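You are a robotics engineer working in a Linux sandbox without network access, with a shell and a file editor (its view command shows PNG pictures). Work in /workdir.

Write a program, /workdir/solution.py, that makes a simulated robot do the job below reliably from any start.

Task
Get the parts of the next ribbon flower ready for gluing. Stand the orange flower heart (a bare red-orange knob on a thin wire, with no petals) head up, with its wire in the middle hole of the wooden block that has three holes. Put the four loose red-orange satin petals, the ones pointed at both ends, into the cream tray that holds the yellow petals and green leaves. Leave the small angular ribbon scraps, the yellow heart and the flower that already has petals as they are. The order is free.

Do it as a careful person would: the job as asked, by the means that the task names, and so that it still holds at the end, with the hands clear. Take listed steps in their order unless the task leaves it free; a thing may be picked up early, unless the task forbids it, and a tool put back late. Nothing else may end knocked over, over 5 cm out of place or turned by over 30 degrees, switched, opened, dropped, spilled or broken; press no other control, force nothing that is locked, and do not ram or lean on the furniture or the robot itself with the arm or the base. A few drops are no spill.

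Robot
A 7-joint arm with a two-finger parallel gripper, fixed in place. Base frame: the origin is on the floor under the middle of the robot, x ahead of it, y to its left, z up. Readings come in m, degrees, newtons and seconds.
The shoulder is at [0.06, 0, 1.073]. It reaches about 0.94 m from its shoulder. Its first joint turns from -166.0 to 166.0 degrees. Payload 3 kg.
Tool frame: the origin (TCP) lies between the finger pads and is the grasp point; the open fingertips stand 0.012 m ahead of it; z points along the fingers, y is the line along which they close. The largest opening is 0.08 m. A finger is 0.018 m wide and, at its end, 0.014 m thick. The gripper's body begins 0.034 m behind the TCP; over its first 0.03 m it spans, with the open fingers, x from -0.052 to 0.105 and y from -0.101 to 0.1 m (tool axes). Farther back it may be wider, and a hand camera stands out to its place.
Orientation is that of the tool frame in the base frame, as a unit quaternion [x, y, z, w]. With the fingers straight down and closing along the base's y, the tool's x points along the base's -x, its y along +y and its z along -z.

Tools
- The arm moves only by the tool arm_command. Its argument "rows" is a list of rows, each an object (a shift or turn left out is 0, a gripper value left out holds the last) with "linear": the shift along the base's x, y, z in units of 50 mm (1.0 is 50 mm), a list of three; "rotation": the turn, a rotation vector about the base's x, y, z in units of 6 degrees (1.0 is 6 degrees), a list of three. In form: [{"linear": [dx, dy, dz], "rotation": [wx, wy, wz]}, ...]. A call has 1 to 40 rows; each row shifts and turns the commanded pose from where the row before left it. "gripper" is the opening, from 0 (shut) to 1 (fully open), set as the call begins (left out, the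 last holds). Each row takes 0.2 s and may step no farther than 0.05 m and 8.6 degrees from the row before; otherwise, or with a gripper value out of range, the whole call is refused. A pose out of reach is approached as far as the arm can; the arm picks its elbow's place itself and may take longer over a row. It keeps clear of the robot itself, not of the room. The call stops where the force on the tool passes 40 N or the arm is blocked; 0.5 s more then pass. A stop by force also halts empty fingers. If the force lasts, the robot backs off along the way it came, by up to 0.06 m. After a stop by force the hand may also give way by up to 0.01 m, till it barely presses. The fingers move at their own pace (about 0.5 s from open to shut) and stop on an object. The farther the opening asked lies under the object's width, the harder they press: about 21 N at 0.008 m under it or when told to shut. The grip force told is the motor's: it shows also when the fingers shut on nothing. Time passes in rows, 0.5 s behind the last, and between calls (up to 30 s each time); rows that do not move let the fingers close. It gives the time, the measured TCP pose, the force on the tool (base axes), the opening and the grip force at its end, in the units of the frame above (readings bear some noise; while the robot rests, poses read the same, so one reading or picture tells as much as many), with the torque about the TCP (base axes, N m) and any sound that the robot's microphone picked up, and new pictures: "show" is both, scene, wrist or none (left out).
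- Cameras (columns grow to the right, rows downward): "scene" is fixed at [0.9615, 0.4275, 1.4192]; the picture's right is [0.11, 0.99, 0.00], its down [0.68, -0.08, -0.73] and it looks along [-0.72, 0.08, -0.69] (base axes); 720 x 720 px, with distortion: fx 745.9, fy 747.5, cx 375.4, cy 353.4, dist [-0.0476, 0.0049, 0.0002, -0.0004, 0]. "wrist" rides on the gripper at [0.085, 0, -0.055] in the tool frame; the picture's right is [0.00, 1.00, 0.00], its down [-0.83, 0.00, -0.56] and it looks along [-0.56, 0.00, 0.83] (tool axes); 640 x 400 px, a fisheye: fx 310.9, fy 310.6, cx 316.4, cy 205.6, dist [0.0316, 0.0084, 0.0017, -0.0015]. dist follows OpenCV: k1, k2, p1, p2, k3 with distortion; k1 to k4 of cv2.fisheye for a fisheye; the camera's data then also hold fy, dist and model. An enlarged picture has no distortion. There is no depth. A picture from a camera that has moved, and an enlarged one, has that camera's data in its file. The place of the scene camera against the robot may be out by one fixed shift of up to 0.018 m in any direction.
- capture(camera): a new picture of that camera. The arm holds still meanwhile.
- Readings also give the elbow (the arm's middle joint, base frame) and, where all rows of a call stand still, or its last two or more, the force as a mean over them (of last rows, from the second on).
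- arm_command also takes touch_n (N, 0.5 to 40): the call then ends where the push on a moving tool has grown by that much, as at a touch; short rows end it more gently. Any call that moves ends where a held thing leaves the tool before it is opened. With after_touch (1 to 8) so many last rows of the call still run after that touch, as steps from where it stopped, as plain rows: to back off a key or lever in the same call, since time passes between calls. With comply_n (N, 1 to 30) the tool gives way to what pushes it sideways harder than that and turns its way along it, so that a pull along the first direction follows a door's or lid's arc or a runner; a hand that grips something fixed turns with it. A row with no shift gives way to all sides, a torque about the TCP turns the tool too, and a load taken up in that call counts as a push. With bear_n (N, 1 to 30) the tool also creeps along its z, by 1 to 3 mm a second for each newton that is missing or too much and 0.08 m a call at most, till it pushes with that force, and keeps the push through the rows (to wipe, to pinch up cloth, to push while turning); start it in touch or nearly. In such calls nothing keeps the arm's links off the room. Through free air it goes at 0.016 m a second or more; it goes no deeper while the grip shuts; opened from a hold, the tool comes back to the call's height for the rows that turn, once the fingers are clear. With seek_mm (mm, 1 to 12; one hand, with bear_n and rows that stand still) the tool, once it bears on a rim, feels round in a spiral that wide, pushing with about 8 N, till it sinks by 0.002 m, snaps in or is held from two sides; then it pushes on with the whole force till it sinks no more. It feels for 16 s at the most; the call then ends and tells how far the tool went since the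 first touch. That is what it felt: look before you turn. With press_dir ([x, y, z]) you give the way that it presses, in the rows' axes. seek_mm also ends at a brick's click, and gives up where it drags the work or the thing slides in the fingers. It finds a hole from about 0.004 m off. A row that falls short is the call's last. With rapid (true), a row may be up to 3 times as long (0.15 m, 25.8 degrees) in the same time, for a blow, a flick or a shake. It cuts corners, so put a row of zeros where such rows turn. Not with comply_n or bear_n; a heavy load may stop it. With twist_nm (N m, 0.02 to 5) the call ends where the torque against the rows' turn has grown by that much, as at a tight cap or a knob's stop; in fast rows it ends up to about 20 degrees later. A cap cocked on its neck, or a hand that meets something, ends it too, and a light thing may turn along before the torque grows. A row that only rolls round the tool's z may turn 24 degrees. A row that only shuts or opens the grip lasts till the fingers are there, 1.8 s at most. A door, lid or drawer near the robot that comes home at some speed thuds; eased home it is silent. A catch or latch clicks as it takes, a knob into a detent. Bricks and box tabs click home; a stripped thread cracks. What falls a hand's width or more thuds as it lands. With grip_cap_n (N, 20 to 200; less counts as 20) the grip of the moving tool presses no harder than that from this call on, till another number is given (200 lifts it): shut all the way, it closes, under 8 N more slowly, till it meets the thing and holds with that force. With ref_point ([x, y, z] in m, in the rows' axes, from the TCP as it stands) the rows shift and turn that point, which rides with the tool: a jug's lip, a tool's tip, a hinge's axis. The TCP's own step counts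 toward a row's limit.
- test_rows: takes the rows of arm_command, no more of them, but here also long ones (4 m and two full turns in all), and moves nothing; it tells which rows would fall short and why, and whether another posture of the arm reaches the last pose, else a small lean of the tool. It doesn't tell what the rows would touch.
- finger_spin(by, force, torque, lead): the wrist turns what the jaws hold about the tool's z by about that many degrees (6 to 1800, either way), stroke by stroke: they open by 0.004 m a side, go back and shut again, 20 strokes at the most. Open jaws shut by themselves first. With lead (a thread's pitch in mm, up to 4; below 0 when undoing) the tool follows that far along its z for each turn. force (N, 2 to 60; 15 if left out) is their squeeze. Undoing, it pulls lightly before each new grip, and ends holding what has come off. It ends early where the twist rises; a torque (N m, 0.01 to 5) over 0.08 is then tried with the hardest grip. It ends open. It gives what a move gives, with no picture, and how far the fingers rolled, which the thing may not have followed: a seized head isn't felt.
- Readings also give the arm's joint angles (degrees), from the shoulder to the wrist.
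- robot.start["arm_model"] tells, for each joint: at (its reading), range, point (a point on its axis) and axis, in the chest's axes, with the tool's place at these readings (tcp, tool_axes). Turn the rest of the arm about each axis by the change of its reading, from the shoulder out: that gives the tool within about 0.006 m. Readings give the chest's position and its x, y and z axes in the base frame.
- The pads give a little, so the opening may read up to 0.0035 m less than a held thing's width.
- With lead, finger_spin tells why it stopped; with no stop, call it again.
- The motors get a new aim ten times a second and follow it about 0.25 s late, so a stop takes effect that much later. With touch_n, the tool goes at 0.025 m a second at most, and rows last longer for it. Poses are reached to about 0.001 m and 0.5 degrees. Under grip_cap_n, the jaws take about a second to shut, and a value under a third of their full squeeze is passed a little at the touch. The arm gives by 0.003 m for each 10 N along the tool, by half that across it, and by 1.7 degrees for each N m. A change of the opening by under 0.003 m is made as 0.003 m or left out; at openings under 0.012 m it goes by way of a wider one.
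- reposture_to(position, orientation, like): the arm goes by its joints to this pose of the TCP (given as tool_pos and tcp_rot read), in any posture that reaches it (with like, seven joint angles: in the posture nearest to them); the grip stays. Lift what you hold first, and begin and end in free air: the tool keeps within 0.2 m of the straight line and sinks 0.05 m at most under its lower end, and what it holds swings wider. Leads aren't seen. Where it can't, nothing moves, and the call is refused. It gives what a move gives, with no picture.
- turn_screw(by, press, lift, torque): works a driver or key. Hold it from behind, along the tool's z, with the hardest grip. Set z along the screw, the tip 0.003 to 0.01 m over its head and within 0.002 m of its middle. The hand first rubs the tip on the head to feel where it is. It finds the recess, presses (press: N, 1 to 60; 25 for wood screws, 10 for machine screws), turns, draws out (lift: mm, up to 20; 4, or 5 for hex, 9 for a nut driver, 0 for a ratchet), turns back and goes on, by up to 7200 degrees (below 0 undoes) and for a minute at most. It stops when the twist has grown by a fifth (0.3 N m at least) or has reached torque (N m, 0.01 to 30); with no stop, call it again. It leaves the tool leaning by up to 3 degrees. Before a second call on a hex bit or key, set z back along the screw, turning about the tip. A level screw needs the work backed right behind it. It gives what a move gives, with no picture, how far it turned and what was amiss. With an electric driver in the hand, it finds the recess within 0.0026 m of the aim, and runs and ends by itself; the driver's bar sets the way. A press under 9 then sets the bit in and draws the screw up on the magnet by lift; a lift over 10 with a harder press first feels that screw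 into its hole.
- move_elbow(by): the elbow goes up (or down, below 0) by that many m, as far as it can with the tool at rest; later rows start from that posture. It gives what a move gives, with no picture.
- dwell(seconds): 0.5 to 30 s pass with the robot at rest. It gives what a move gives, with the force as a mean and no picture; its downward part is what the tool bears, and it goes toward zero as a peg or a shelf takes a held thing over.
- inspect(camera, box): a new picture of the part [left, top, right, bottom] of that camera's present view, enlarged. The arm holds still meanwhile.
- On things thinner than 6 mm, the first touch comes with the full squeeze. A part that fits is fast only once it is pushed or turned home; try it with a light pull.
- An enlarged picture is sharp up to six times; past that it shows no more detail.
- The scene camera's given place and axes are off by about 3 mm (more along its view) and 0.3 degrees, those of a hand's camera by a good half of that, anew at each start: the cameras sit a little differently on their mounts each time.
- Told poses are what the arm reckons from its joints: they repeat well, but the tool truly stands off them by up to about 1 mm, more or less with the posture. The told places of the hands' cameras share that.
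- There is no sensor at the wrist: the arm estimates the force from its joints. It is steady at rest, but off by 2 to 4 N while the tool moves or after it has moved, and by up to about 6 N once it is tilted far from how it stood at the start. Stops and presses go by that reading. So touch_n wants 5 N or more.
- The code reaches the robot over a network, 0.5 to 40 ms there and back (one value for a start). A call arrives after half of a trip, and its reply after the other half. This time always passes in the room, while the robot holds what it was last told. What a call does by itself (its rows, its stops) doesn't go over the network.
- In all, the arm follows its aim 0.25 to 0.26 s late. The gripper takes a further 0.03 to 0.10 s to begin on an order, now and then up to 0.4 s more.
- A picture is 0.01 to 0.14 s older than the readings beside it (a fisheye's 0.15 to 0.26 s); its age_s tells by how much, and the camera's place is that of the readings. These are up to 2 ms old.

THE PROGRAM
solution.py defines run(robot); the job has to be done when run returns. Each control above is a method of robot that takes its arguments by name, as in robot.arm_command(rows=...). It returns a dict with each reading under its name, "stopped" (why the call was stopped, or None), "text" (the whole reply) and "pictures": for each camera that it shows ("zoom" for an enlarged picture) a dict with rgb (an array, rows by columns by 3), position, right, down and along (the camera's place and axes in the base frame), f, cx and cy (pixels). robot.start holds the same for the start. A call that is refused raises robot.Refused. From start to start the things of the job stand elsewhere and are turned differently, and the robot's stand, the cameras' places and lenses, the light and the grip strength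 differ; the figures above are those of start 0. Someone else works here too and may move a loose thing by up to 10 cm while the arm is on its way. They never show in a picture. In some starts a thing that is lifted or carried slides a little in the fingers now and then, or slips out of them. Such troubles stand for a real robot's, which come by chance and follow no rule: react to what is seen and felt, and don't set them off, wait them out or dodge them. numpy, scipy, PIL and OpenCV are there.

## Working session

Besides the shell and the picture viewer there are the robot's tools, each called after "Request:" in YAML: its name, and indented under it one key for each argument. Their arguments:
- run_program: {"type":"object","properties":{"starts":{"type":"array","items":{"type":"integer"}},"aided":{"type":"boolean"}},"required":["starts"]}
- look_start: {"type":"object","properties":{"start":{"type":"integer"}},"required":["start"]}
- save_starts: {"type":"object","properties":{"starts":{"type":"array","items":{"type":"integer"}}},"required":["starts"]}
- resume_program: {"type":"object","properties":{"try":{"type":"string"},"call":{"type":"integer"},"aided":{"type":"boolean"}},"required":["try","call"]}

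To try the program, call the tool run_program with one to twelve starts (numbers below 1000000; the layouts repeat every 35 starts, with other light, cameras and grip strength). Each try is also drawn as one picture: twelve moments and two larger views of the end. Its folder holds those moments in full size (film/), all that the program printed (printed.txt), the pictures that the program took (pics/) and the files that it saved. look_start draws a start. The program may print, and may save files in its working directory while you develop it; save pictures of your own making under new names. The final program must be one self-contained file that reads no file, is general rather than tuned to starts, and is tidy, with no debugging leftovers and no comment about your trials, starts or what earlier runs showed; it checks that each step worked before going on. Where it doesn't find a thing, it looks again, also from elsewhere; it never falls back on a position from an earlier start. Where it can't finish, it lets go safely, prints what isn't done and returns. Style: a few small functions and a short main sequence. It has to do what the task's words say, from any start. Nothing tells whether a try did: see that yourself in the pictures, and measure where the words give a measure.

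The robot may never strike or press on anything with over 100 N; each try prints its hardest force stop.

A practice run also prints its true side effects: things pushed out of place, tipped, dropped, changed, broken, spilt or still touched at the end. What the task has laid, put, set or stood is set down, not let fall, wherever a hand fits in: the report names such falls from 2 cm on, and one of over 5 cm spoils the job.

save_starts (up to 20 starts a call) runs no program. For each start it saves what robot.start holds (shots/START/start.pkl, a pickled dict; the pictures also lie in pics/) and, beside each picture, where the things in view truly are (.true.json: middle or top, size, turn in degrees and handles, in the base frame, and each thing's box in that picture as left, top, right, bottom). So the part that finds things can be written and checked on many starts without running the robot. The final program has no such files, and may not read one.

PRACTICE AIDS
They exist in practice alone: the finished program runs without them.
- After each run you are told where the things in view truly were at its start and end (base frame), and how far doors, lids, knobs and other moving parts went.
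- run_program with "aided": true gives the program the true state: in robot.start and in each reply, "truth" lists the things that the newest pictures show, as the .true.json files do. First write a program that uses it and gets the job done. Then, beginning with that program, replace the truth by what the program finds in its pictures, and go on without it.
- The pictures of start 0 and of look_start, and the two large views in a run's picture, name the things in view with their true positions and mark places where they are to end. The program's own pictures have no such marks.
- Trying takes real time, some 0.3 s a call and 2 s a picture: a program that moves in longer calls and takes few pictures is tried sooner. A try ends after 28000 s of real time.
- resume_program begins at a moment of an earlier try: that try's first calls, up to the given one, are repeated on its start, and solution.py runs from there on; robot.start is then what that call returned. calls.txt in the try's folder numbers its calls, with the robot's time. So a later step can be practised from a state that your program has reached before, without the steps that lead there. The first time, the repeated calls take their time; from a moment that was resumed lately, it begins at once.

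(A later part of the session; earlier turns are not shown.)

View /tmp/u.png

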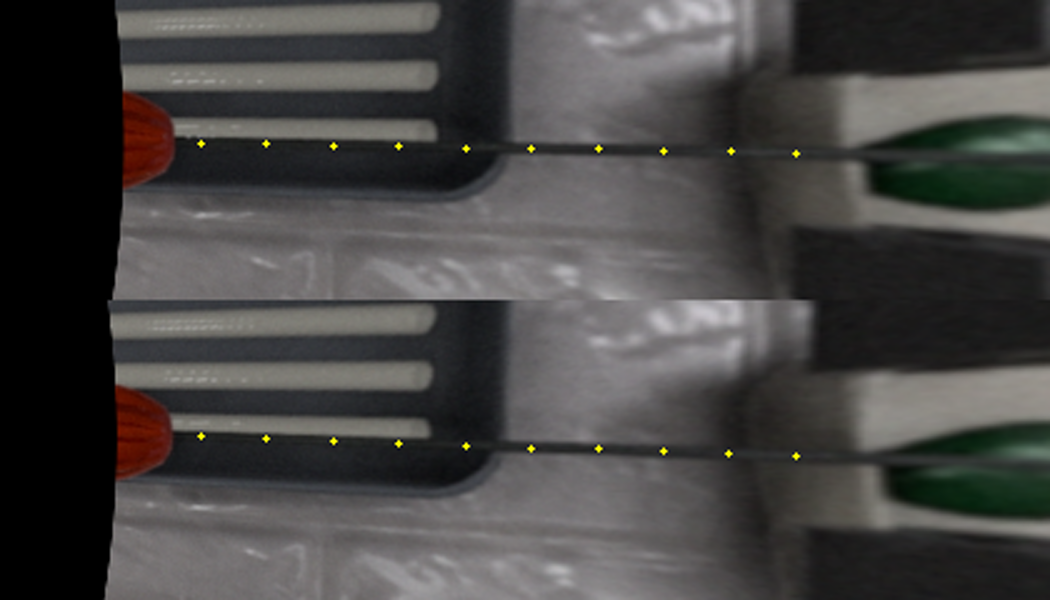

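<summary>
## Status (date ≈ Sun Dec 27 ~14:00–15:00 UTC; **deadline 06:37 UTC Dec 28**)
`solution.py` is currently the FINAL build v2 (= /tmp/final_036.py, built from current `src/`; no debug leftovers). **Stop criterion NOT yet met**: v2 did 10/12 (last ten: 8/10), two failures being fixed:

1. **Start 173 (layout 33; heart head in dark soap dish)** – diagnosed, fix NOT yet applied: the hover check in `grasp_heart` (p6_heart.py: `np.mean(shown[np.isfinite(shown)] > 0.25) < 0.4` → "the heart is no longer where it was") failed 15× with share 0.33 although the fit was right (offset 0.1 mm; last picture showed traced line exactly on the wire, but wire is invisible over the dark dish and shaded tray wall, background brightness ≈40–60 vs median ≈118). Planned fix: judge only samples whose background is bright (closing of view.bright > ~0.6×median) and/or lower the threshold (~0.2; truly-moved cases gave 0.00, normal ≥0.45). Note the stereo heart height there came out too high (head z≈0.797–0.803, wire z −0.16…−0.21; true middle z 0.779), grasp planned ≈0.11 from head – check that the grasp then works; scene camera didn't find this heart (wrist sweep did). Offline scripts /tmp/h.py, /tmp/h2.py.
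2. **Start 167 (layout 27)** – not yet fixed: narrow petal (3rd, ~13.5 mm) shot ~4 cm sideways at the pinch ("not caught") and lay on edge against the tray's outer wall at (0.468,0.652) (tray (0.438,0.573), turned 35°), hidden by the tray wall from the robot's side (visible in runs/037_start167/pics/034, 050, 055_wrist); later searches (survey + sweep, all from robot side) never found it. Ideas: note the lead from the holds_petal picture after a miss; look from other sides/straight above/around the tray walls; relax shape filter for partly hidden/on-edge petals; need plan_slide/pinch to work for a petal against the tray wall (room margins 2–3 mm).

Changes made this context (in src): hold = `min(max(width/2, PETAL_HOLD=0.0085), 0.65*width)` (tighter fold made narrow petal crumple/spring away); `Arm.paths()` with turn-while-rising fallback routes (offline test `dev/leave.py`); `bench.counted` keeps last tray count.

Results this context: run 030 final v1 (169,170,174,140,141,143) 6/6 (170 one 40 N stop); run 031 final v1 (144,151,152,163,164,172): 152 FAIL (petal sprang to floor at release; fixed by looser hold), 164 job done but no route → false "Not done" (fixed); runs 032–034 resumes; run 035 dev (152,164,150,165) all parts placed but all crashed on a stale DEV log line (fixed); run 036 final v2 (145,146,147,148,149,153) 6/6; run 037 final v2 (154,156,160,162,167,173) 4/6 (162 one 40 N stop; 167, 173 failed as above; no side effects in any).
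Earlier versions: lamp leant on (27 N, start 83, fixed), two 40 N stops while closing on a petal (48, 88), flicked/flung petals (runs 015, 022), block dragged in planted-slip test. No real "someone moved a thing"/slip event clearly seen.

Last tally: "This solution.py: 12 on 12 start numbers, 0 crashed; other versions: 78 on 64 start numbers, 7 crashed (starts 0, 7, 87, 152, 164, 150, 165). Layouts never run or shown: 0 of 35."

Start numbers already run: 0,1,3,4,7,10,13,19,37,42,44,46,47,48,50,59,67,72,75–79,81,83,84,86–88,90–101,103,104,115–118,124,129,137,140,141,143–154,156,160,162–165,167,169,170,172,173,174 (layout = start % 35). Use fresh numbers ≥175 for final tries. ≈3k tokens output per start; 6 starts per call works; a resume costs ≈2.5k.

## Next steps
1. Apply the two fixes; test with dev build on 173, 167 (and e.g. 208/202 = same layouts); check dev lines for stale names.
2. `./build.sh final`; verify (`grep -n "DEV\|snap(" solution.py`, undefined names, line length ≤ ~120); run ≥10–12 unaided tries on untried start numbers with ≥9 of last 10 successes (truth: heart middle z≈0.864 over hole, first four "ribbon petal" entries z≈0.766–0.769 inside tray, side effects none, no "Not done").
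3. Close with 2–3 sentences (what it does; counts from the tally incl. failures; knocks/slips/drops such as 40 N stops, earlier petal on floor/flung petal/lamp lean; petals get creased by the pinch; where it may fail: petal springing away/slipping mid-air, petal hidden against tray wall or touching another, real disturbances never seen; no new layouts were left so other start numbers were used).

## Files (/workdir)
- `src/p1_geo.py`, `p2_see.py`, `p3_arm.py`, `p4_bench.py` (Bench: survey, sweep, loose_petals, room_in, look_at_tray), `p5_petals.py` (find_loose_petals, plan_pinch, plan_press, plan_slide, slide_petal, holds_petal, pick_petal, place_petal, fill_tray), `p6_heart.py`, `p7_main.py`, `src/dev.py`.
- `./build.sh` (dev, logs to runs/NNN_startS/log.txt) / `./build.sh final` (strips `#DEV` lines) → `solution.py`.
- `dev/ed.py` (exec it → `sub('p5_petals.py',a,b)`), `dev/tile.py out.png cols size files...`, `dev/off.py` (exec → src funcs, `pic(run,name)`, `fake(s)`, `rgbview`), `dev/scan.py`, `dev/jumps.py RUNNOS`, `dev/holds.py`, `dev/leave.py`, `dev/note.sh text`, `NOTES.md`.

```bash
cd /workdir && wc -l src/*.py && cat src/p6_heart.py
```

```text
   13 src/dev.py
  113 src/p1_geo.py
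  223 src/p2_see.py
  256 src/p3_arm.py
  147 src/p4_bench.py
  243 src/p5_petals.py
  324 src/p6_heart.py
   60 src/p7_main.py
 1379 total
# ---------------------------------------------------------------- the heart

WIRE_OPENING = 0.018
HOVER = 0.009                                   # of the wire's tip over the block while aiming


def measure_heart(bench):
    """The lying heart in space, from two wrist views; also gives the second picture."""
    arm = bench.arm
    for attempt in range(4):
        if attempt in (1, 2):
            bench.survey()
        if attempt == 3:
            bench.heart = next(filter(None, map(find_heart, bench.sweep(TABLE + 0.012, 0.0008))), None)
        guess, sights = bench.heart, []
        for offset in (-0.04, 0.04) if guess else ():
            middle, across = guess.head + 0.055 * guess.wire, unit(np.cross(UP, guess.wire))
            aim = middle + across * (offset + (arm.drawn_in(middle) - middle) @ across)
            pic = arm.look_at(aim, 0.19, [turned(level(guess.wire), a) for a in (180, 0, 205, 25, 155, -25)])
            seen = find_heart(View(pic, guess.head + 0.07 * guess.wire, 0.2, 0.0006), guess)
            if seen is None:
                break
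            sights.append((pic["position"], seen))
        if len(sights) < 2:
            continue
        normals = [unit(np.cross(seen.head - eye, seen.wire)) for eye, seen in sights]
        wire = unit(np.cross(*normals))
        wire *= np.sign(wire @ guess.wire)
        heads = [on_plane(eye, seen.head, other_eye, normal)
                 for (eye, seen), (other_eye, _), normal in zip(sights, sights[::-1], normals[::-1])]
        heart = Heart(np.mean(heads, axis=0), wire)
        log("heart", heart, "gap", (heads[0] - heads[1]) * 1e3, "angle", np.degrees(np.arccos(abs(normals[0] @ normals[1]))))  #DEV
        lying = abs(wire[2]) < 0.5 and TABLE - 0.004 < wire_points(heart)[:, 2].min() < BLOCK_TOP + 0.02
        if lying and np.linalg.norm(heads[0] - heads[1]) < 0.015:
            bench.heart = heart
            return heart, pic
    raise Missing("the heart is not to be seen")


def plan_grasp(bench, heart, view):
    """The best grasp of the wire: TCP, orientation, and whether it serves to stand the heart up."""
    things = view.things() & (view.room(view.red) > 0.002)
    things[things] = distance_to_heart(view.points[things], heart) > 0.0065
    things, petals, options = view.room(things), view.room(view.red), []
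    for distance, side, lean in itertools.product((0.034, 0.042, 0.052, 0.062, 0.08, 0.095, 0.11, 0.125),
                                                  (-1, 1), (8, 0, 16, -8, 22)):
        rot = hand_down(side * heart.wire, lean)
        point = heart.head + distance * heart.wire
        pos = point - rot[:, 2] * (FINGERTIP - 0.008)
        marks = pos + finger_marks(WIRE_OPENING) @ rot.T
        pos[2] += max(0, TABLE + 0.0025 - marks[:, 2].min())
        room = min(view.at(things, marks, 1).min(), bench.block.gap(marks).min(),
                   bench.tray.gap(marks).min() if bench.tray else 1)
        serves = side < 0 and distance < 0.07 and -0.1 < rot[:, 2] @ heart.wire < 0.5
        cost = (3 * (not serves) + 15 * distance + abs(lean) / 20 + 2000 * max(0, 0.004 - room)
                + np.mean(view.at(petals, marks, 1) == 0))
        options.append((cost, pos, rot, serves))
    for cost, pos, rot, serves in sorted(options, key=lambda option: option[0]):
        if bench.arm.can_work_at(pos, rot):
            log("grasp", pos, "cost %.2f" % cost, "serves", serves, "dist", np.linalg.norm(pos - heart.head), "lean", np.degrees(np.arccos(-rot[2, 2])))  #DEV
            return pos, rot, serves
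    raise Trouble("the heart is out of reach")


def note_grip(arm, heart):
    """Keep where the heart sits in the tool frame."""
    arm.held = Heart((heart.head - arm.pos) @ arm.rot, heart.wire @ arm.rot)


def held_heart(arm):
    return Heart(arm.pos + arm.rot @ arm.held.head, arm.rot @ arm.held.wire)


def holds_heart(arm):
    """Whether the fingers are kept apart by something as thin as the wire."""
    log("opening", arm.opening)  #DEV
    return 0.0005 < arm.opening < 0.005


def grasp_heart(bench, heart, pos, rot):
    """Pinch the wire at the planned pose and lift the heart."""
    arm = bench.arm
    above = hover(pos, rot)
    arm.grip(WIRE_OPENING)
    arm.travel(above, rot)
    arm.settle(above, rot)
    pic, point = arm.wrist_picture(), heart.head + heart.wire * ((pos - heart.head) @ heart.wire)
    view = View(pic, point, 0.15, 0.0005, (heart.wire, unit(np.cross(UP, heart.wire))))
    head, wire = trace_wire(view, view.darkness(0.007), *heart)
    shown = view.at(view.darkness(0.007), head + np.linspace(0.02, 0.15, 60)[:, None] * wire, np.nan, 1)
    offset = (on_plane(head, head + wire, point, heart.wire) - point) @ rot[:, 1]
    log("hover", "offset %.4f" % offset, "shown", np.mean(shown[np.isfinite(shown)] > 0.25))  #DEV
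    if abs(offset) > 0.005 or np.mean(shown[np.isfinite(shown)] > 0.25) < 0.4:
        raise Trouble("the heart is no longer where it was")
    if not arm.lower_to(pos + offset * rot[:, 1], rot):
        raise Trouble("a finger touched down beside the wire")
    snap(arm)  #DEV
    arm.grip(0)
    arm.taken_from = arm.pos + UP * 0.001, rot
    note_grip(arm, Heart(heart.head + rot[:, 1] * ((arm.pos - point) @ rot[:, 1]), heart.wire))
    arm.rise(above[2])
    snap(arm)  #DEV
    if not holds_heart(arm):
        raise Trouble("the wire was not caught")


def free_berths(bench):
    """Ways to lay the heart on bare table behind the block, where the good grasp reaches it."""
    arm, block = bench.arm, bench.block
    middle = at_height(block.centre + 0.19 * block.axes[1] + 0.08 * block.axes[0], TABLE + 0.005)
    view = View(arm.look_at(middle, 0.3), middle, 0.35, 0.001)
    ahead = (view.points - view.eye) @ arm.rot
    taken = view.things() | ~view.seen | (ahead[..., 0] < -1.05 * ahead[..., 2])
    for box in filter(None, (bench.tray, *arm.obstacles.values())):
        taken |= box.gap(view.points, 2) < 0.005
    room, berths = view.room(taken), []
    for along, back, angle in grid(np.arange(-0.16, 0.33, 0.02), np.arange(0.06, 0.31, 0.02), range(0, 360, 20)):
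        head = at_height(block.centre + along * block.axes[0] + back * block.axes[1], TABLE + HEAD_RADIUS)
        heart = Heart(head, turned(X, angle))
        points = wire_points(heart)
        margin = (view.at(room, points) - np.r_[[0.03] * 6, [0.012] * 12]).min()
        if margin > -0.005 and ((points - block.centre) @ block.axes[1]).min() > 0:
            berths.append((min(margin, 0.025), heart))
    log("berths", len(berths))  #DEV
    return berths


def lay_heart(bench, berths):
    """Lay the held heart down on the best berth that this grasp and the next can reach."""
    arm, now = bench.arm, held_heart(bench.arm)

    def cost(berth):
        margin, heart = berth
        return -40 * margin + np.linalg.norm(heart.head - now.head) - 0.15 * heart.wire @ now.wire

    for _, heart in sorted(berths, key=cost):
        rot = frame(UP, heart.wire) @ frame(UP, now.wire).T @ arm.rot
        pos = heart.head - rot @ arm.held.head
        lowest = (pos + np.vstack([finger_marks(WIRE_OPENING), wire_points(arm.held)]) @ rot.T)[:, 2].min()
        pos[2] += max(0.001, TABLE + 0.002 - lowest)
        regrasp = at_height(heart.head + 0.04 * heart.wire, TRAVEL), hand_down(-heart.wire)
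        if arm.can_work_at(pos, rot) and arm.posture(*regrasp, working=True) is not None:
            break
    else:
        raise Trouble("there is no room to lay the heart down")
    log("lay", heart)  #DEV
    arm.travel(hover(pos, rot), rot)
    if not holds_heart(arm):
        raise Trouble("the heart slipped out")
    arm.lower_to(pos, rot)
    arm.release(WIRE_OPENING)
    arm.rise()
    bench.heart = heart


def take_heart(bench, to_stand):
    """Grasp the heart; True if it is held so that it can be stood up, else it is laid on bare table."""
    heart, pic = measure_heart(bench)
    view = View(pic, heart.head + 0.07 * heart.wire, 0.14, 0.0006)
    pos, rot, serves = plan_grasp(bench, heart, view)
    berths = None if serves and to_stand else free_berths(bench)
    grasp_heart(bench, heart, pos, rot)
    if berths is not None:
        lay_heart(bench, berths)
    return berths is None


def upright(arm, heading):
    """The orientation that holds the wire plumb with the fingers pointing along heading."""
    return frame(-UP, heading) @ frame(arm.held.wire, UP).T


def over_hole(arm, hole, heading, height):
    """The pose with the wire plumb and its tip at height over the hole."""
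    rot = upright(arm, heading)
    return hole + UP * height - rot @ (arm.held.head + WIRE * arm.held.wire), rot


def choose_heading(arm, hole):
    """The way for the fingers to point so that the scene camera sees the wire from the side."""
    eye = arm.scene["position"] + arm.scene_shift
    out, to_eye = unit(level(hole - arm.joints.points[0])), unit(level(eye - hole))
    sights = np.vstack([np.linspace(p, p + 0.5 * unit(eye - p), 40)
                        for p in (hole, hole + UP * 0.09, hole + UP * (WIRE + 0.03))])
    options = []
    for angle in (*range(-115, -34, 10), *range(35, 116, 10)):
        heading = turned(out, angle)
        postures = [arm.posture(*over_hole(arm, hole, heading, height), working=True)
                    for height in (0.04, -HOLE_DEPTH)]
        if all(q is not None for q in postures):
            middles, radii = arm.joints.balls(postures[0], np.empty((0, 4)))
            free = (np.linalg.norm(sights[:, None] - middles, axis=-1) - radii).min()
            aspect = np.degrees(np.arccos(heading @ to_eye))
            cost = abs(aspect - 60) / 15 + abs(abs(angle) - 65) / 25 + 300 * max(0, 0.012 - free)
            options.append((cost, angle))
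    if not options:
        raise Trouble("the hole cannot be reached")
    log("heading", min(options))  #DEV
    return turned(out, min(options)[1])


def look_at_wire(bench):
    """The held heart and its tip, or None; the block's place is checked in the same picture."""
    arm = bench.arm
    guess = held_heart(arm)
    middle = (bench.holes[1] + guess.head) / 2
    pic = arm.scene_picture(middle, 0.135)
    view = View(pic, on_plane(middle, middle + arm.rot[:, 1], arm.pos, arm.rot[:, 1]), 0.16, 0.0003,
                (arm.rot[:, 0], arm.rot[:, 2]))
    heart = find_heart(view, guess, 45)
    tip = heart and find_tip(view, heart)
    top = View(pic, bench.holes[1], 0.19, 0.0004)
    holes = find_holes(top)
    log("wire", heart, "tip", tip, "len", tip is not None and np.linalg.norm(tip - heart.head), "hole", holes is not None and holes[1])  #DEV
    if holes is None:                           # either the wire hides some, or the block has been moved
        unmoved = any(near(spot, bench.holes, 0.002) for spot in find_spots(top))
        holes = bench.holes if unmoved else bench.scene_holes(bench.holes[1], 0.22)
    if tip is None or holes is None:
        return None
    bench.note_block(holes)
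    return heart, tip - heart.wire * WIRE_RADIUS


def sight_wire(bench, heading):
    """The held heart and its tip; shifts the hand and looks again if they are not to be seen."""
    arm = bench.arm
    for shift in (None, 0.012, -0.012):
        if shift:
            arm.settle(*over_hole(arm, bench.holes[1] + shift * heading, heading, 0.03 + shift))
        if not holds_heart(arm):
            raise Trouble("the heart slipped out")
        sight = look_at_wire(bench)
        if sight:
            return sight
    raise Trouble("the wire or the hole is not to be seen")


def stands_in_hole(bench):
    """Whether the scene camera shows the head over the middle hole and the wire deep in it."""
    arm, hole = bench.arm, bench.holes[1]
    guess = Heart(hole + UP * (WIRE - HOLE_DEPTH), -UP)
    pic = arm.scene_picture(hole + UP * 0.07, 0.12)
    across = unit(np.cross(UP, pic["position"] - hole))
    heart = find_heart(View(pic, hole + UP * 0.07, 0.12, 0.0003, (across, UP)), guess, 12)
    if heart is None:
        return False
    miss = np.linalg.norm(np.cross(hole - heart.head, heart.wire))
    log("standing", heart, "miss %.4f" % miss, "out %.4f" % np.linalg.norm(hole - heart.head))  #DEV
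    return miss < 0.004 and np.linalg.norm(hole - heart.head) < WIRE - HOLE_DEPTH / 2


def insert_heart(bench):
    """Turn the held heart upright and feed its wire into the middle hole."""
    arm, hole = bench.arm, bench.holes[1]
    arm.obstacles.pop("heart", None)
    heading = choose_heading(arm, hole)
    arm.travel(*over_hole(arm, hole, heading, 0.035))
    felt = None                                 # the tip's height under the TCP, once it has touched wood
    for _ in range(14):
        heart, tip = sight_wire(bench, heading)
        hole = bench.holes[1]
        if felt is not None and abs(arm.pos[2] - felt - tip[2]) < 0.005:
            tip = on_plane(arm.scene["position"] + arm.scene_shift, tip, UP * (arm.pos[2] - felt), UP)
        note_grip(arm, Heart(tip - WIRE * heart.wire, heart.wire))
        miss, plumb = np.linalg.norm(level(tip - hole)), heart.wire[2] < -np.cos(np.radians(1.5))
        log("aim miss", (tip - hole) * 1e3, "tilt", np.degrees(np.arccos(-heart.wire[2])))  #DEV
        if not plumb or miss > 0.003 or abs(tip[2] - hole[2] - HOVER) > 0.004:
            arm.settle(*over_hole(arm, hole, heading, HOVER if miss < 0.03 else 0.035))
            continue
        arm.settle(arm.pos + level(hole - tip), arm.rot)
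        start, height = arm.aim[0], (held_heart(arm).head + WIRE * held_heart(arm).wire - hole)[2]
        above = arm.pos[2]
        arm.straight(start - UP * (height + HOLE_DEPTH + 0.003), step=0.0015, touch_n=6)
        depth = above - arm.pos[2] - height
        log("depth %.4f" % depth)  #DEV
        if depth > HOLE_DEPTH - 0.012 and stands_in_hole(bench):
            return
        felt = arm.pos[2] - BLOCK_TOP if depth < 0.005 else felt
        arm.straight(start, step=0.005)
    raise Trouble("the wire does not go into the hole")


def leave_heart(bench):
    """Open the fingers and back away from the standing heart."""
    arm, hole = bench.arm, bench.holes[1]
    arm.release(0.04)
    arm.straight(arm.aim[0] - 0.06 * unit(level(arm.rot[:, 2])), step=0.01)
    arm.obstacles["heart"] = Box(hole + UP * 0.075, X, (0.03, 0.03, 0.085))
    bench.heart = None


def stand_heart(bench):
    """Stand the heart in the middle hole, after laying it aside if its grasp needs that."""
    troubled = False
    for _ in range(5):
        try:
            if troubled:
                troubled = False
                bench.locate_block()
            if take_heart(bench, to_stand=True):
                insert_heart(bench)
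                leave_heart(bench)
                return
        except Trouble as trouble:
            recover(bench, trouble)
            troubled = True
            if isinstance(trouble, Missing):
                return


def clear_heart_from_petals(bench):
    """Lay the heart aside if it lies on or by the loose petals."""
    for _ in range(3):
        room = 0.045 if len(bench.leads) >= PETALS else 0.09        # it may hide a petal
        if not (bench.heart and any(distance_to_heart(lead, bench.heart) < room for lead in bench.leads)):
            return
        try:
            take_heart(bench, to_stand=False)
            bench.survey()
            return
        except Trouble as trouble:
            recover(bench, trouble)
```

```bash
cd /workdir && cat src/p5_petals.py src/p4_bench.py
```

```text
# ---------------------------------------------------------------- the petals

PETAL_MARGIN, PETAL_RELEASE = 0.006, 0.022      # of the opening over a petal's width; the opening to let go
PETAL_HOLD = 0.0085                             # folded tighter than this, a petal may spring away


def petals_in_tray(view, tray):
    """How many red petals lie on the tray's floor; touching ones are told by their area."""
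    reds = view.blobs(view.seen & (view.warm > 0.55), 60, 3000)
    patches = [p for p in reds if tray.gap(p.mean(0), 2) < -TRAY_WALL]
    log("areas", [round(len(p) * view.step ** 2 * 1e6) for p in patches])  #DEV
    return sum(int(np.ceil(len(p) * view.step ** 2 / 430e-6)) for p in patches)


def find_loose_petals(bench):
    """A close view and the loose petals in it; looks further and further round for them."""
    for attempt in range(3):
        if attempt == 1:
            bench.survey()
        if attempt == 2:
            swept = (bench.loose_petals(view) for view in bench.sweep(TABLE + 0.002, 0.0005))
            bench.leads = [p.centre for p in next(filter(None, swept), [])]
        while bench.leads:
            group = [p for p in bench.leads if np.linalg.norm(p - bench.leads[0]) < 0.1]
            bench.leads = [p for p in bench.leads if np.linalg.norm(p - bench.leads[0]) >= 0.1]
            middle = bench.arm.drawn_in(np.mean(group, axis=0))
            view = View(bench.arm.look_at(middle, 0.16), middle, 0.17, 0.0004)
            petals = bench.loose_petals(view)
            if petals:
                bench.leads += [p.centre for p in petals]
                return view, petals
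    raise Missing("no loose petal is to be seen")


def pinch_place(petal, rot):
    """The TCP and the width for a pinch across a petal."""
    x, y = ((petal.points - petal.centre) @ rot).T[:2]
    y = y[np.abs(x) < FINGER_WIDTH / 2 + 0.002]
    return at_height(petal.centre + rot[:, 1] * (y.min() + y.max()) / 2, TABLE + FINGERTIP), np.ptp(y)


def plan_pinch(bench, view, petals):
    """The petal that is easiest to pinch from straight above and the hand's orientation, or None."""
    room, reds, options = bench.room_in(view), view.room(view.red), []
    for petal, twist in itertools.product(petals, (0, 12, -12, 180, 192, 168)):
        rot = hand_down(turned(petal.axis, twist))
        pos, width = pinch_place(petal, rot)
        marks = pos + finger_marks(width + PETAL_MARGIN) @ rot.T
        if room(marks).min() > 0.003 and bench.arm.can_work_at(pos, rot):
            cost = (abs(twist % 180 > 0) + 4 * np.mean(view.at(reds, marks, 1) < 0.001)
                    + 700 * max(0, 0.006 - room(marks).min()) + degrees_between(rot, bench.arm.rot) / 400)
            options.append((cost, petal, rot))
    return min(options, key=lambda option: option[0])[1:] if options else None


def plan_press(bench, petal, room):
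    """The most upright pose with the shut fingertips on the petal and clear of all else, or None."""
    out, across = unit(level(petal.centre - bench.arm.joints.points[0])), np.cross(UP, petal.axis)
    turns = [hand_down(side) for side in (across, -across)]
    turns += [hand_down(turned(out, a), -lean) for lean in range(4, 29, 4) for a in (0, 25, -25)]
    for aside, rot, along in itertools.product((0, 0.004, -0.004), turns, (0, 0.008, -0.008)):
        edge = rot @ (-FINGER_WIDTH / 2 * (rot[2, 2] > -0.999), 0, FINGERTIP)
        pos = at_height(petal.centre + along * petal.axis + aside * across, TABLE - 0.001) - edge
        marks = pos + np.vstack([finger_marks(0), finger_marks(0.004, -0.003)]) @ rot.T
        if room(marks).min() > 0.002 and bench.arm.can_work_at(pos, rot, TRAY_TOP + 0.006):
            return pos, rot, marks
    return None


def plan_slide(bench, view, petal):
    """A pose that presses on the petal and a shift to where it can be pinched, or None."""
    room = bench.room_in(view)
    press = plan_press(bench, petal, room)
    if press is None:
        return None
    pos, rot, marks = press
    others = view.red & (np.linalg.norm(view.points - petal.centre, axis=-1) > 0.028)
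    reds, upright = view.room(others), hand_down(petal.axis)
    place, width = pinch_place(petal, upright)
    fingers = place + finger_marks(width + PETAL_MARGIN) @ upright.T
    swept = np.vstack([marks, petal.points[::60]])
    shifts = grid(*[np.arange(-0.13, 0.131, 0.005)] * 2, [0])
    reach = np.linalg.norm(level(place + shifts - bench.arm.joints.points[0]), axis=1)
    shifts = shifts[(reach < UPRIGHT_REACH) & (room(fingers + shifts[:, None]).min(1) > 0.007)]
    ways = swept + (shifts[:, None] * np.linspace(0.1, 1, 10)[:, None])[:, :, None]
    least = room(ways).min((1, 2))
    cost = (np.linalg.norm(shifts, axis=1) + 3 * np.maximum(0, 0.012 - room(fingers + shifts[:, None]).min(1))
            + 5 * np.maximum(0, 0.006 - least) + (least < 0.002)
            + 0.3 * (view.at(reds, ways, 1) < 0.003).mean((1, 2)))
    for i in np.argsort(cost)[:200]:
        if (least[i] > 0.002 and bench.arm.can_work_at(pos + shifts[i], rot, TRAY_TOP + 0.006)
                and any(bench.arm.can_work_at(place + shifts[i], turned(upright, a)) for a in (0, 180))):
            log("slide", petal.centre, "by", shifts[i], "lean %.0f" % np.degrees(np.arccos(-rot[2, 2])), "least %.4f" % least[i], "cost %.3f" % cost[i])  #DEV
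            return pos, rot, shifts[i]
    return None


def hover_over_petal(bench, petal, pos, rot):
    """Go to the hover over a pose, and see there that the petal still lies in its place."""
    bench.arm.travel(hover(pos, rot), rot)
    view = View(bench.arm.wrist_picture(), petal.centre, 0.06, 0.0003)
    for now in find_petals(view, any_shape=True):
        if np.linalg.norm(now.centre - petal.centre) < 0.006 and abs(now.axis @ petal.axis) > 0.9:
            return now
    raise Trouble("the petal is no longer where it was")


def slide_petal(bench, view, petals):
    """Drag a petal that is too far away or hemmed in to where it can be pinched."""
    arm = bench.arm
    for petal in sorted(petals, key=lambda p: np.linalg.norm(p.centre - arm.joints.points[0])):
        plan = plan_slide(bench, view, petal)
        if plan:
            break
    else:
        raise Missing("no petal can be reached where it lies")
    pos, rot, shift = plan
    arm.grip(0)
    hover_over_petal(bench, petal, pos, rot)
    if not arm.lower_to(pos, rot):
        raise Trouble("the fingers did not get down to the petal")
    snap(arm)  #DEV
    arm.straight(arm.aim[0] + shift, step=0.004, touch_n=12)
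    snap(arm)  #DEV
    arm.rise()
    arm.grip(PETAL_RELEASE)
    bench.leads = [p + shift * (np.linalg.norm(p - petal.centre) < 0.01) for p in bench.leads]


def holds_petal(arm):
    """Whether some red shows in the gap between the fingertips."""
    between = arm.pos + arm.rot[:, 2] * (FINGERTIP - 0.003)
    view = View(arm.wrist_picture(), between, 0.025, 0.0005, arm.rot[:, :2].T)
    gap = between + grid(np.linspace(-0.02, 0.012, 33), np.linspace(-0.005, 0.005, 21), [0]) @ arm.rot.T
    share = view.at(view.warm > 0.35, gap).mean()
    log("held %.2f" % share)  #DEV
    return share > 0.05


def pick_petal(bench):
    """Pinch a loose petal, after sliding it if need be; gives its outline in the tool frame."""
    arm = bench.arm
    for _ in range(4):
        view, petals = find_loose_petals(bench)
        plan = plan_pinch(bench, view, petals)
        if plan:
            break
        slide_petal(bench, view, petals)
    else:
        raise Trouble("the petal does not come within reach")
    petal, rot = plan
    pos, width = pinch_place(petal, rot)
    arm.grip(width + PETAL_MARGIN)
    petal = hover_over_petal(bench, petal, pos, rot)
    pos, width = pinch_place(petal, rot)
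    if width + PETAL_MARGIN > arm.opening + 0.002:
        arm.grip(width + PETAL_MARGIN + 0.001)
    if not arm.lower_to(pos - UP * 0.002, rot):
        raise Trouble("a finger did not get down to the table")
    log("down", (arm.pos - pos) * 1e3, "width %.4f" % width, arm.opening)  #DEV
    snap(arm)  #DEV
    arm.grip(min(max(width / 2, PETAL_HOLD), 0.65 * width))
    log("hold", arm.opening, arm.force)  #DEV
    arm.taken_from = pos + UP * 0.002, rot
    arm.rise()
    snap(arm)  #DEV
    if not holds_petal(arm):
        raise Trouble("the petal was not caught")
    bench.leads = [p for p in bench.leads if np.linalg.norm(p - petal.centre) > 0.015]
    return (petal.points[::40] - pos) @ rot


def plan_spot(bench, view, outline):
    """The pose that lays the held petal on the freest part of the tray, the fingers clear of the others."""
    arm, tray, options = bench.arm, bench.tray, []
    others, reds = view.room(view.yellow | view.green), view.room(view.red)
    spots = grid(np.arange(-0.06, 0.061, 0.004), np.arange(-0.04, 0.041, 0.004), [0]) @ tray.axes
    spots += at_height(tray.centre, TRAY_FLOOR + FINGERTIP + 0.004)
    for angle in range(0, 360, 15):
        rot = hand_down(turned(tray.axes[0], angle))
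        cover, marks = (spots[:, None] + p @ rot.T for p in (outline, finger_marks(PETAL_RELEASE)))
        fits = (tray.gap(cover, 2).max(1) < -TRAY_WALL - 0.004) & (tray.gap(marks, 2).max(1) < -TRAY_WALL - 0.003)
        if bench.heart:
            fits[fits] = distance_to_heart(marks[fits], bench.heart).min(1) > 0.012
        cost = (np.clip(1 - view.at(others, cover) / 0.004, 0, 1).mean(1)
                + 8 * np.clip(1 - view.at(reds, cover) / 0.007, 0, 1).mean(1)
                + 8 * np.clip(1 - view.at(reds, marks).min(1) / 0.009, 0, 1)
                + 0.3 * (view.at(others, marks) == 0).mean(1)
                + degrees_between(rot, arm.rot) / 1e4)
        options += [(cost[i], spots[i], rot) for i in np.flatnonzero(fits)]
    for cost, pos, rot in sorted(options, key=lambda option: option[0])[:400]:
        if arm.can_work_at(pos, rot):
            log("spot", pos, "cost %.2f" % cost)  #DEV
            return pos, rot
    raise Trouble("no spot in the tray can be reached")


def tray_unmoved(arm, view):
    """Whether the leaves and yellow petals in sight lie where the earlier view has them."""
    now = View(arm.wrist_picture(), view.points.mean((0, 1)), 0.12, 0.001)
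    marks = now.points[now.opened(now.yellow | now.green, 0.004)]
    share = np.mean(view.at(view.room(view.yellow | view.green), marks, 1) < 0.004) if len(marks) else 0
    log("tray unmoved", len(marks), share)  #DEV
    return len(marks) > 100 and share > 0.7


def place_petal(bench, view, outline):
    """Lay the held petal in the tray, of which view is the latest look."""
    arm = bench.arm
    for _ in range(3):
        pos, rot = plan_spot(bench, view, outline)
        arm.travel(hover(pos, rot), rot)
        if tray_unmoved(arm, view):
            break
        view = bench.look_at_tray()
    else:
        raise Trouble("the tray does not stand still")
    holds_petal(arm)  #DEV
    if not arm.lower_to(pos, rot):
        raise Trouble("the fingers did not get down into the tray")
    arm.release(PETAL_RELEASE)
    snap(arm)  #DEV
    arm.rise()
    bench.placed += 1


def fill_tray(bench):
    """Move petals until the tray shows all four."""
    misses = 0
    for rounds_left in range(3 * PETALS + 2, -1, -1):
        try:
            view = bench.look_at_tray()
            bench.counted = petals_in_tray(view, bench.tray)
            log("in tray", bench.counted)  #DEV
            done = bench.counted >= PETALS and (bench.placed >= PETALS or not bench.leads)
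            if done or not rounds_left or misses > 1:
                break
            place_petal(bench, view, pick_petal(bench))
        except Trouble as trouble:
            misses += isinstance(trouble, Missing)
            recover(bench, trouble)


# ---------------------------------------------------------------- looking round

# Room kept free for the tilted lamp that overhangs the table behind the block: middle and half size.
LAMP = {"lamp's high side": ((-0.107, 0.372, 0.525), (0.105, 0.105, 0.195)),
        "lamp's low side": ((-0.29, 0.372, 0.495), (0.2, 0.11, 0.225))}


class Bench:
    """What is known of the table; every entry comes from this run's pictures."""

    def __init__(self, arm):
        self.arm = arm
        self.block = self.holes = self.tray = self.heart = None
        self.leads = []                         # where loose petals were seen last
        self.placed = self.counted = 0          # how many were laid in the tray, and last seen there

    def table_view(self, z, step):
        """The scene camera's view of everything in reach, with the arm out of the way."""
        arm = self.arm
        if np.linalg.norm(arm.pos - arm.home[0]) > 0.01:
            arm.travel(*arm.home)
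        centre = on_plane(arm.scene["position"], arm.scene["position"] + arm.scene["along"], UP * z, UP)
        view = View(arm.scene_picture(), centre, 0.7, step)
        view.red &= np.linalg.norm(view.points - arm.joints.points[0], axis=-1) < 1.03
        return view

    def sweep(self, z, step):
        """Wrist views that together cover the table before the robot."""
        shoulder = self.arm.joints.points[0]
        ahead = unit(level(self.arm.scene["position"] + self.arm.scene["along"] - shoulder))
        for reach, swing in itertools.product((0.62, 0.78, 0.46), (0, -22, 22)):
            place = at_height(shoulder + reach * turned(ahead, swing), z)
            try:
                yield View(self.arm.look_at(place, 0.28), place, 0.25, step)
            except Trouble:
                continue

    def note_block(self, holes):
        """Keep the block's place, with its second axis pointing away from the robot."""
        axis = holes[2] - holes[0]
        axis *= np.sign(np.cross(UP, axis) @ (holes[1] - self.arm.joints.points[0]))
        self.holes, self.block = holes, Box(at_height(holes[1], TABLE + BLOCK_HALF[2]), axis, BLOCK_HALF)
        self.arm.obstacles["block"] = Box(self.block.centre, axis, np.add(BLOCK_HALF, 0.004))
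        for name, (offset, half) in LAMP.items():
            self.arm.obstacles.setdefault(name, Box(self.block.centre + offset @ self.block.axes, axis, half))

    def scene_holes(self, about, half=0.14):
        place = at_height(about, BLOCK_TOP)
        return find_holes(View(self.arm.scene_picture(place, half), place, half + 0.02, 0.0004))

    def wrist_holes(self, end):
        """The holes as the wrist camera sees them from one end of the block, and the tool's x and y."""
        hole, axis = self.holes[1], self.block.axes[0]
        sides = [turned(end * axis, a) for a in (0, 20, -20, 40, -40)]
        for height in (0.2, 0.27):
            spots = find_holes(View(self.arm.look_at(hole + 0.015 * end * axis, height, sides), hole, 0.2, 0.0004))
            if spots is not None:
                self.note_block(spots)
                return spots if (spots[2] - spots[0]) @ axis > 0 else spots[::-1], self.arm.rot[:, :2]
        raise Trouble("the block's holes are not to be seen")

    def locate_block(self):
        """Find the block, and use its holes to true up both cameras."""
        arm = self.arm
        found = (self.scene_holes(p) for p in find_wood(self.table_view(TABLE + 0.03, 0.003))[:4])
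        swept = (find_holes(view) for view in self.sweep(BLOCK_TOP, 0.0005))
        holes = next((h for h in itertools.chain(found, swept) if h is not None), None)
        if holes is None:
            raise Trouble("the block is not to be seen")
        self.note_block(holes)
        arm.wrist_shift = np.zeros(3)
        (first, first_axes), (second, second_axes) = self.wrist_holes(1), self.wrist_holes(-1)
        shift = np.linalg.lstsq(first_axes - second_axes, (second - first).mean(0), rcond=None)[0]
        log("wrist shift", shift * 1e3)  #DEV
        if np.linalg.norm(shift) > 0.007:
            raise Trouble("the block has moved")
        arm.wrist_shift = np.r_[shift, 0]
        holes = (first + second + (first_axes + second_axes) @ shift) / 2
        self.note_block(holes)
        arm.travel(*arm.home)
        self.true_up_scene(holes)

    def true_up_scene(self, holes):
        """Shift the scene camera so that its lines of sight meet the holes where they are."""
        arm = self.arm
        spots = self.scene_holes(holes[1])
        if spots is None:
            raise Trouble("the scene camera does not show the holes")
        spots = spots if (spots[2] - spots[0]) @ (holes[2] - holes[0]) > 0 else spots[::-1]
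        eye = arm.scene["position"] + arm.scene_shift
        across = [np.eye(3) - np.outer(ray, ray) for ray in (unit(spot - eye) for spot in spots)]
        shift = arm.scene_shift + np.linalg.solve(sum(across) + 0.003 * np.eye(3),
                                                  sum(a @ (hole - eye) for a, hole in zip(across, holes)))
        log("hole", holes[1], "scene shift", shift * 1e3)  #DEV
        if np.linalg.norm(shift) > 0.035:
            raise Trouble("the block has moved")
        arm.scene_shift = shift
        for name in LAMP:
            arm.obstacles[name].centre += (holes - spots).mean(0)

    def survey(self):
        """Rough places of the tray, the heart and the loose petals from the scene camera."""
        view = self.table_view(TABLE + 0.01, 0.00125)
        self.tray, self.heart, self.leads = find_tray(view), find_heart(view), []
        rest = [on_plane(view.eye, p.mean(0), UP * (TABLE + 0.002), UP) for p in view.blobs(view.red, 60, 2500)]
        while rest:
            middle = np.mean([p for p in rest if np.linalg.norm(p - rest[0]) < 0.13], axis=0)
            rest = [p for p in rest if np.linalg.norm(p - rest[0]) >= 0.13]
            close = View(self.arm.scene_picture(middle, 0.12), middle, 0.15, 0.0004)
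            self.leads += [p.centre for p in self.loose_petals(close) if not near(p.centre, self.leads, 0.01)]
        log("survey tray", self.tray and self.tray.centre, "heart", self.heart, "leads", np.array(self.leads).round(3).tolist())  #DEV

    def loose_petals(self, view):
        """The petals about the robot that lie outside the tray; the heart's head is none."""
        return [p for p in find_petals(view) if near(p.centre, self.arm.joints.points[:1], FULL_REACH)
                and not (self.heart and near(p.centre, [self.heart.head], 0.022))
                and not (self.tray and self.tray.gap(p.centre, 2) < -TRAY_WALL)]

    def room_in(self, view):
        """A function that gives how far points are from all that the fingers must not touch."""
        image = view.room(view.things() & (view.room(view.red) > 0.002) | ~view.seen)
        spots = view.points[::4, ::4]
        fixed = np.min([box.gap(spots, 2) for box in filter(None, (self.block, self.tray))], axis=0)
        if self.heart:
            fixed = np.minimum(fixed, np.linalg.norm(level(spots - self.heart.head), axis=-1) - 1.5 * HEAD_RADIUS)
        image = np.minimum(image, np.kron(fixed, np.ones((4, 4)))[:len(image), :len(image)])
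        return lambda points: view.at(image, points)

    def look_at_tray(self):
        """Measure the tray from above; gives the view of its floor."""
        for attempt in range(3):
            if attempt == 1:
                self.survey()
            if attempt == 2:
                self.tray = next(filter(None, map(find_tray, self.sweep(TABLE + 0.01, 0.001))), None)
            for _ in range(2 if self.tray else 0):
                aimed = self.tray.centre
                pic = self.arm.look_at(aimed, 0.22)
                self.tray = find_tray(View(pic, at_height(aimed, TABLE + 0.013), 0.22, 0.0008))
                log("tray", self.tray and (self.tray.centre, self.tray.axes[0]))  #DEV
                if self.tray is None:
                    break
                if np.linalg.norm(self.tray.centre - aimed) < 0.025:
                    return View(pic, at_height(self.tray.centre, TRAY_FLOOR + 0.002), 0.12, 0.0005)
        raise Missing("the tray is not to be seen")
```

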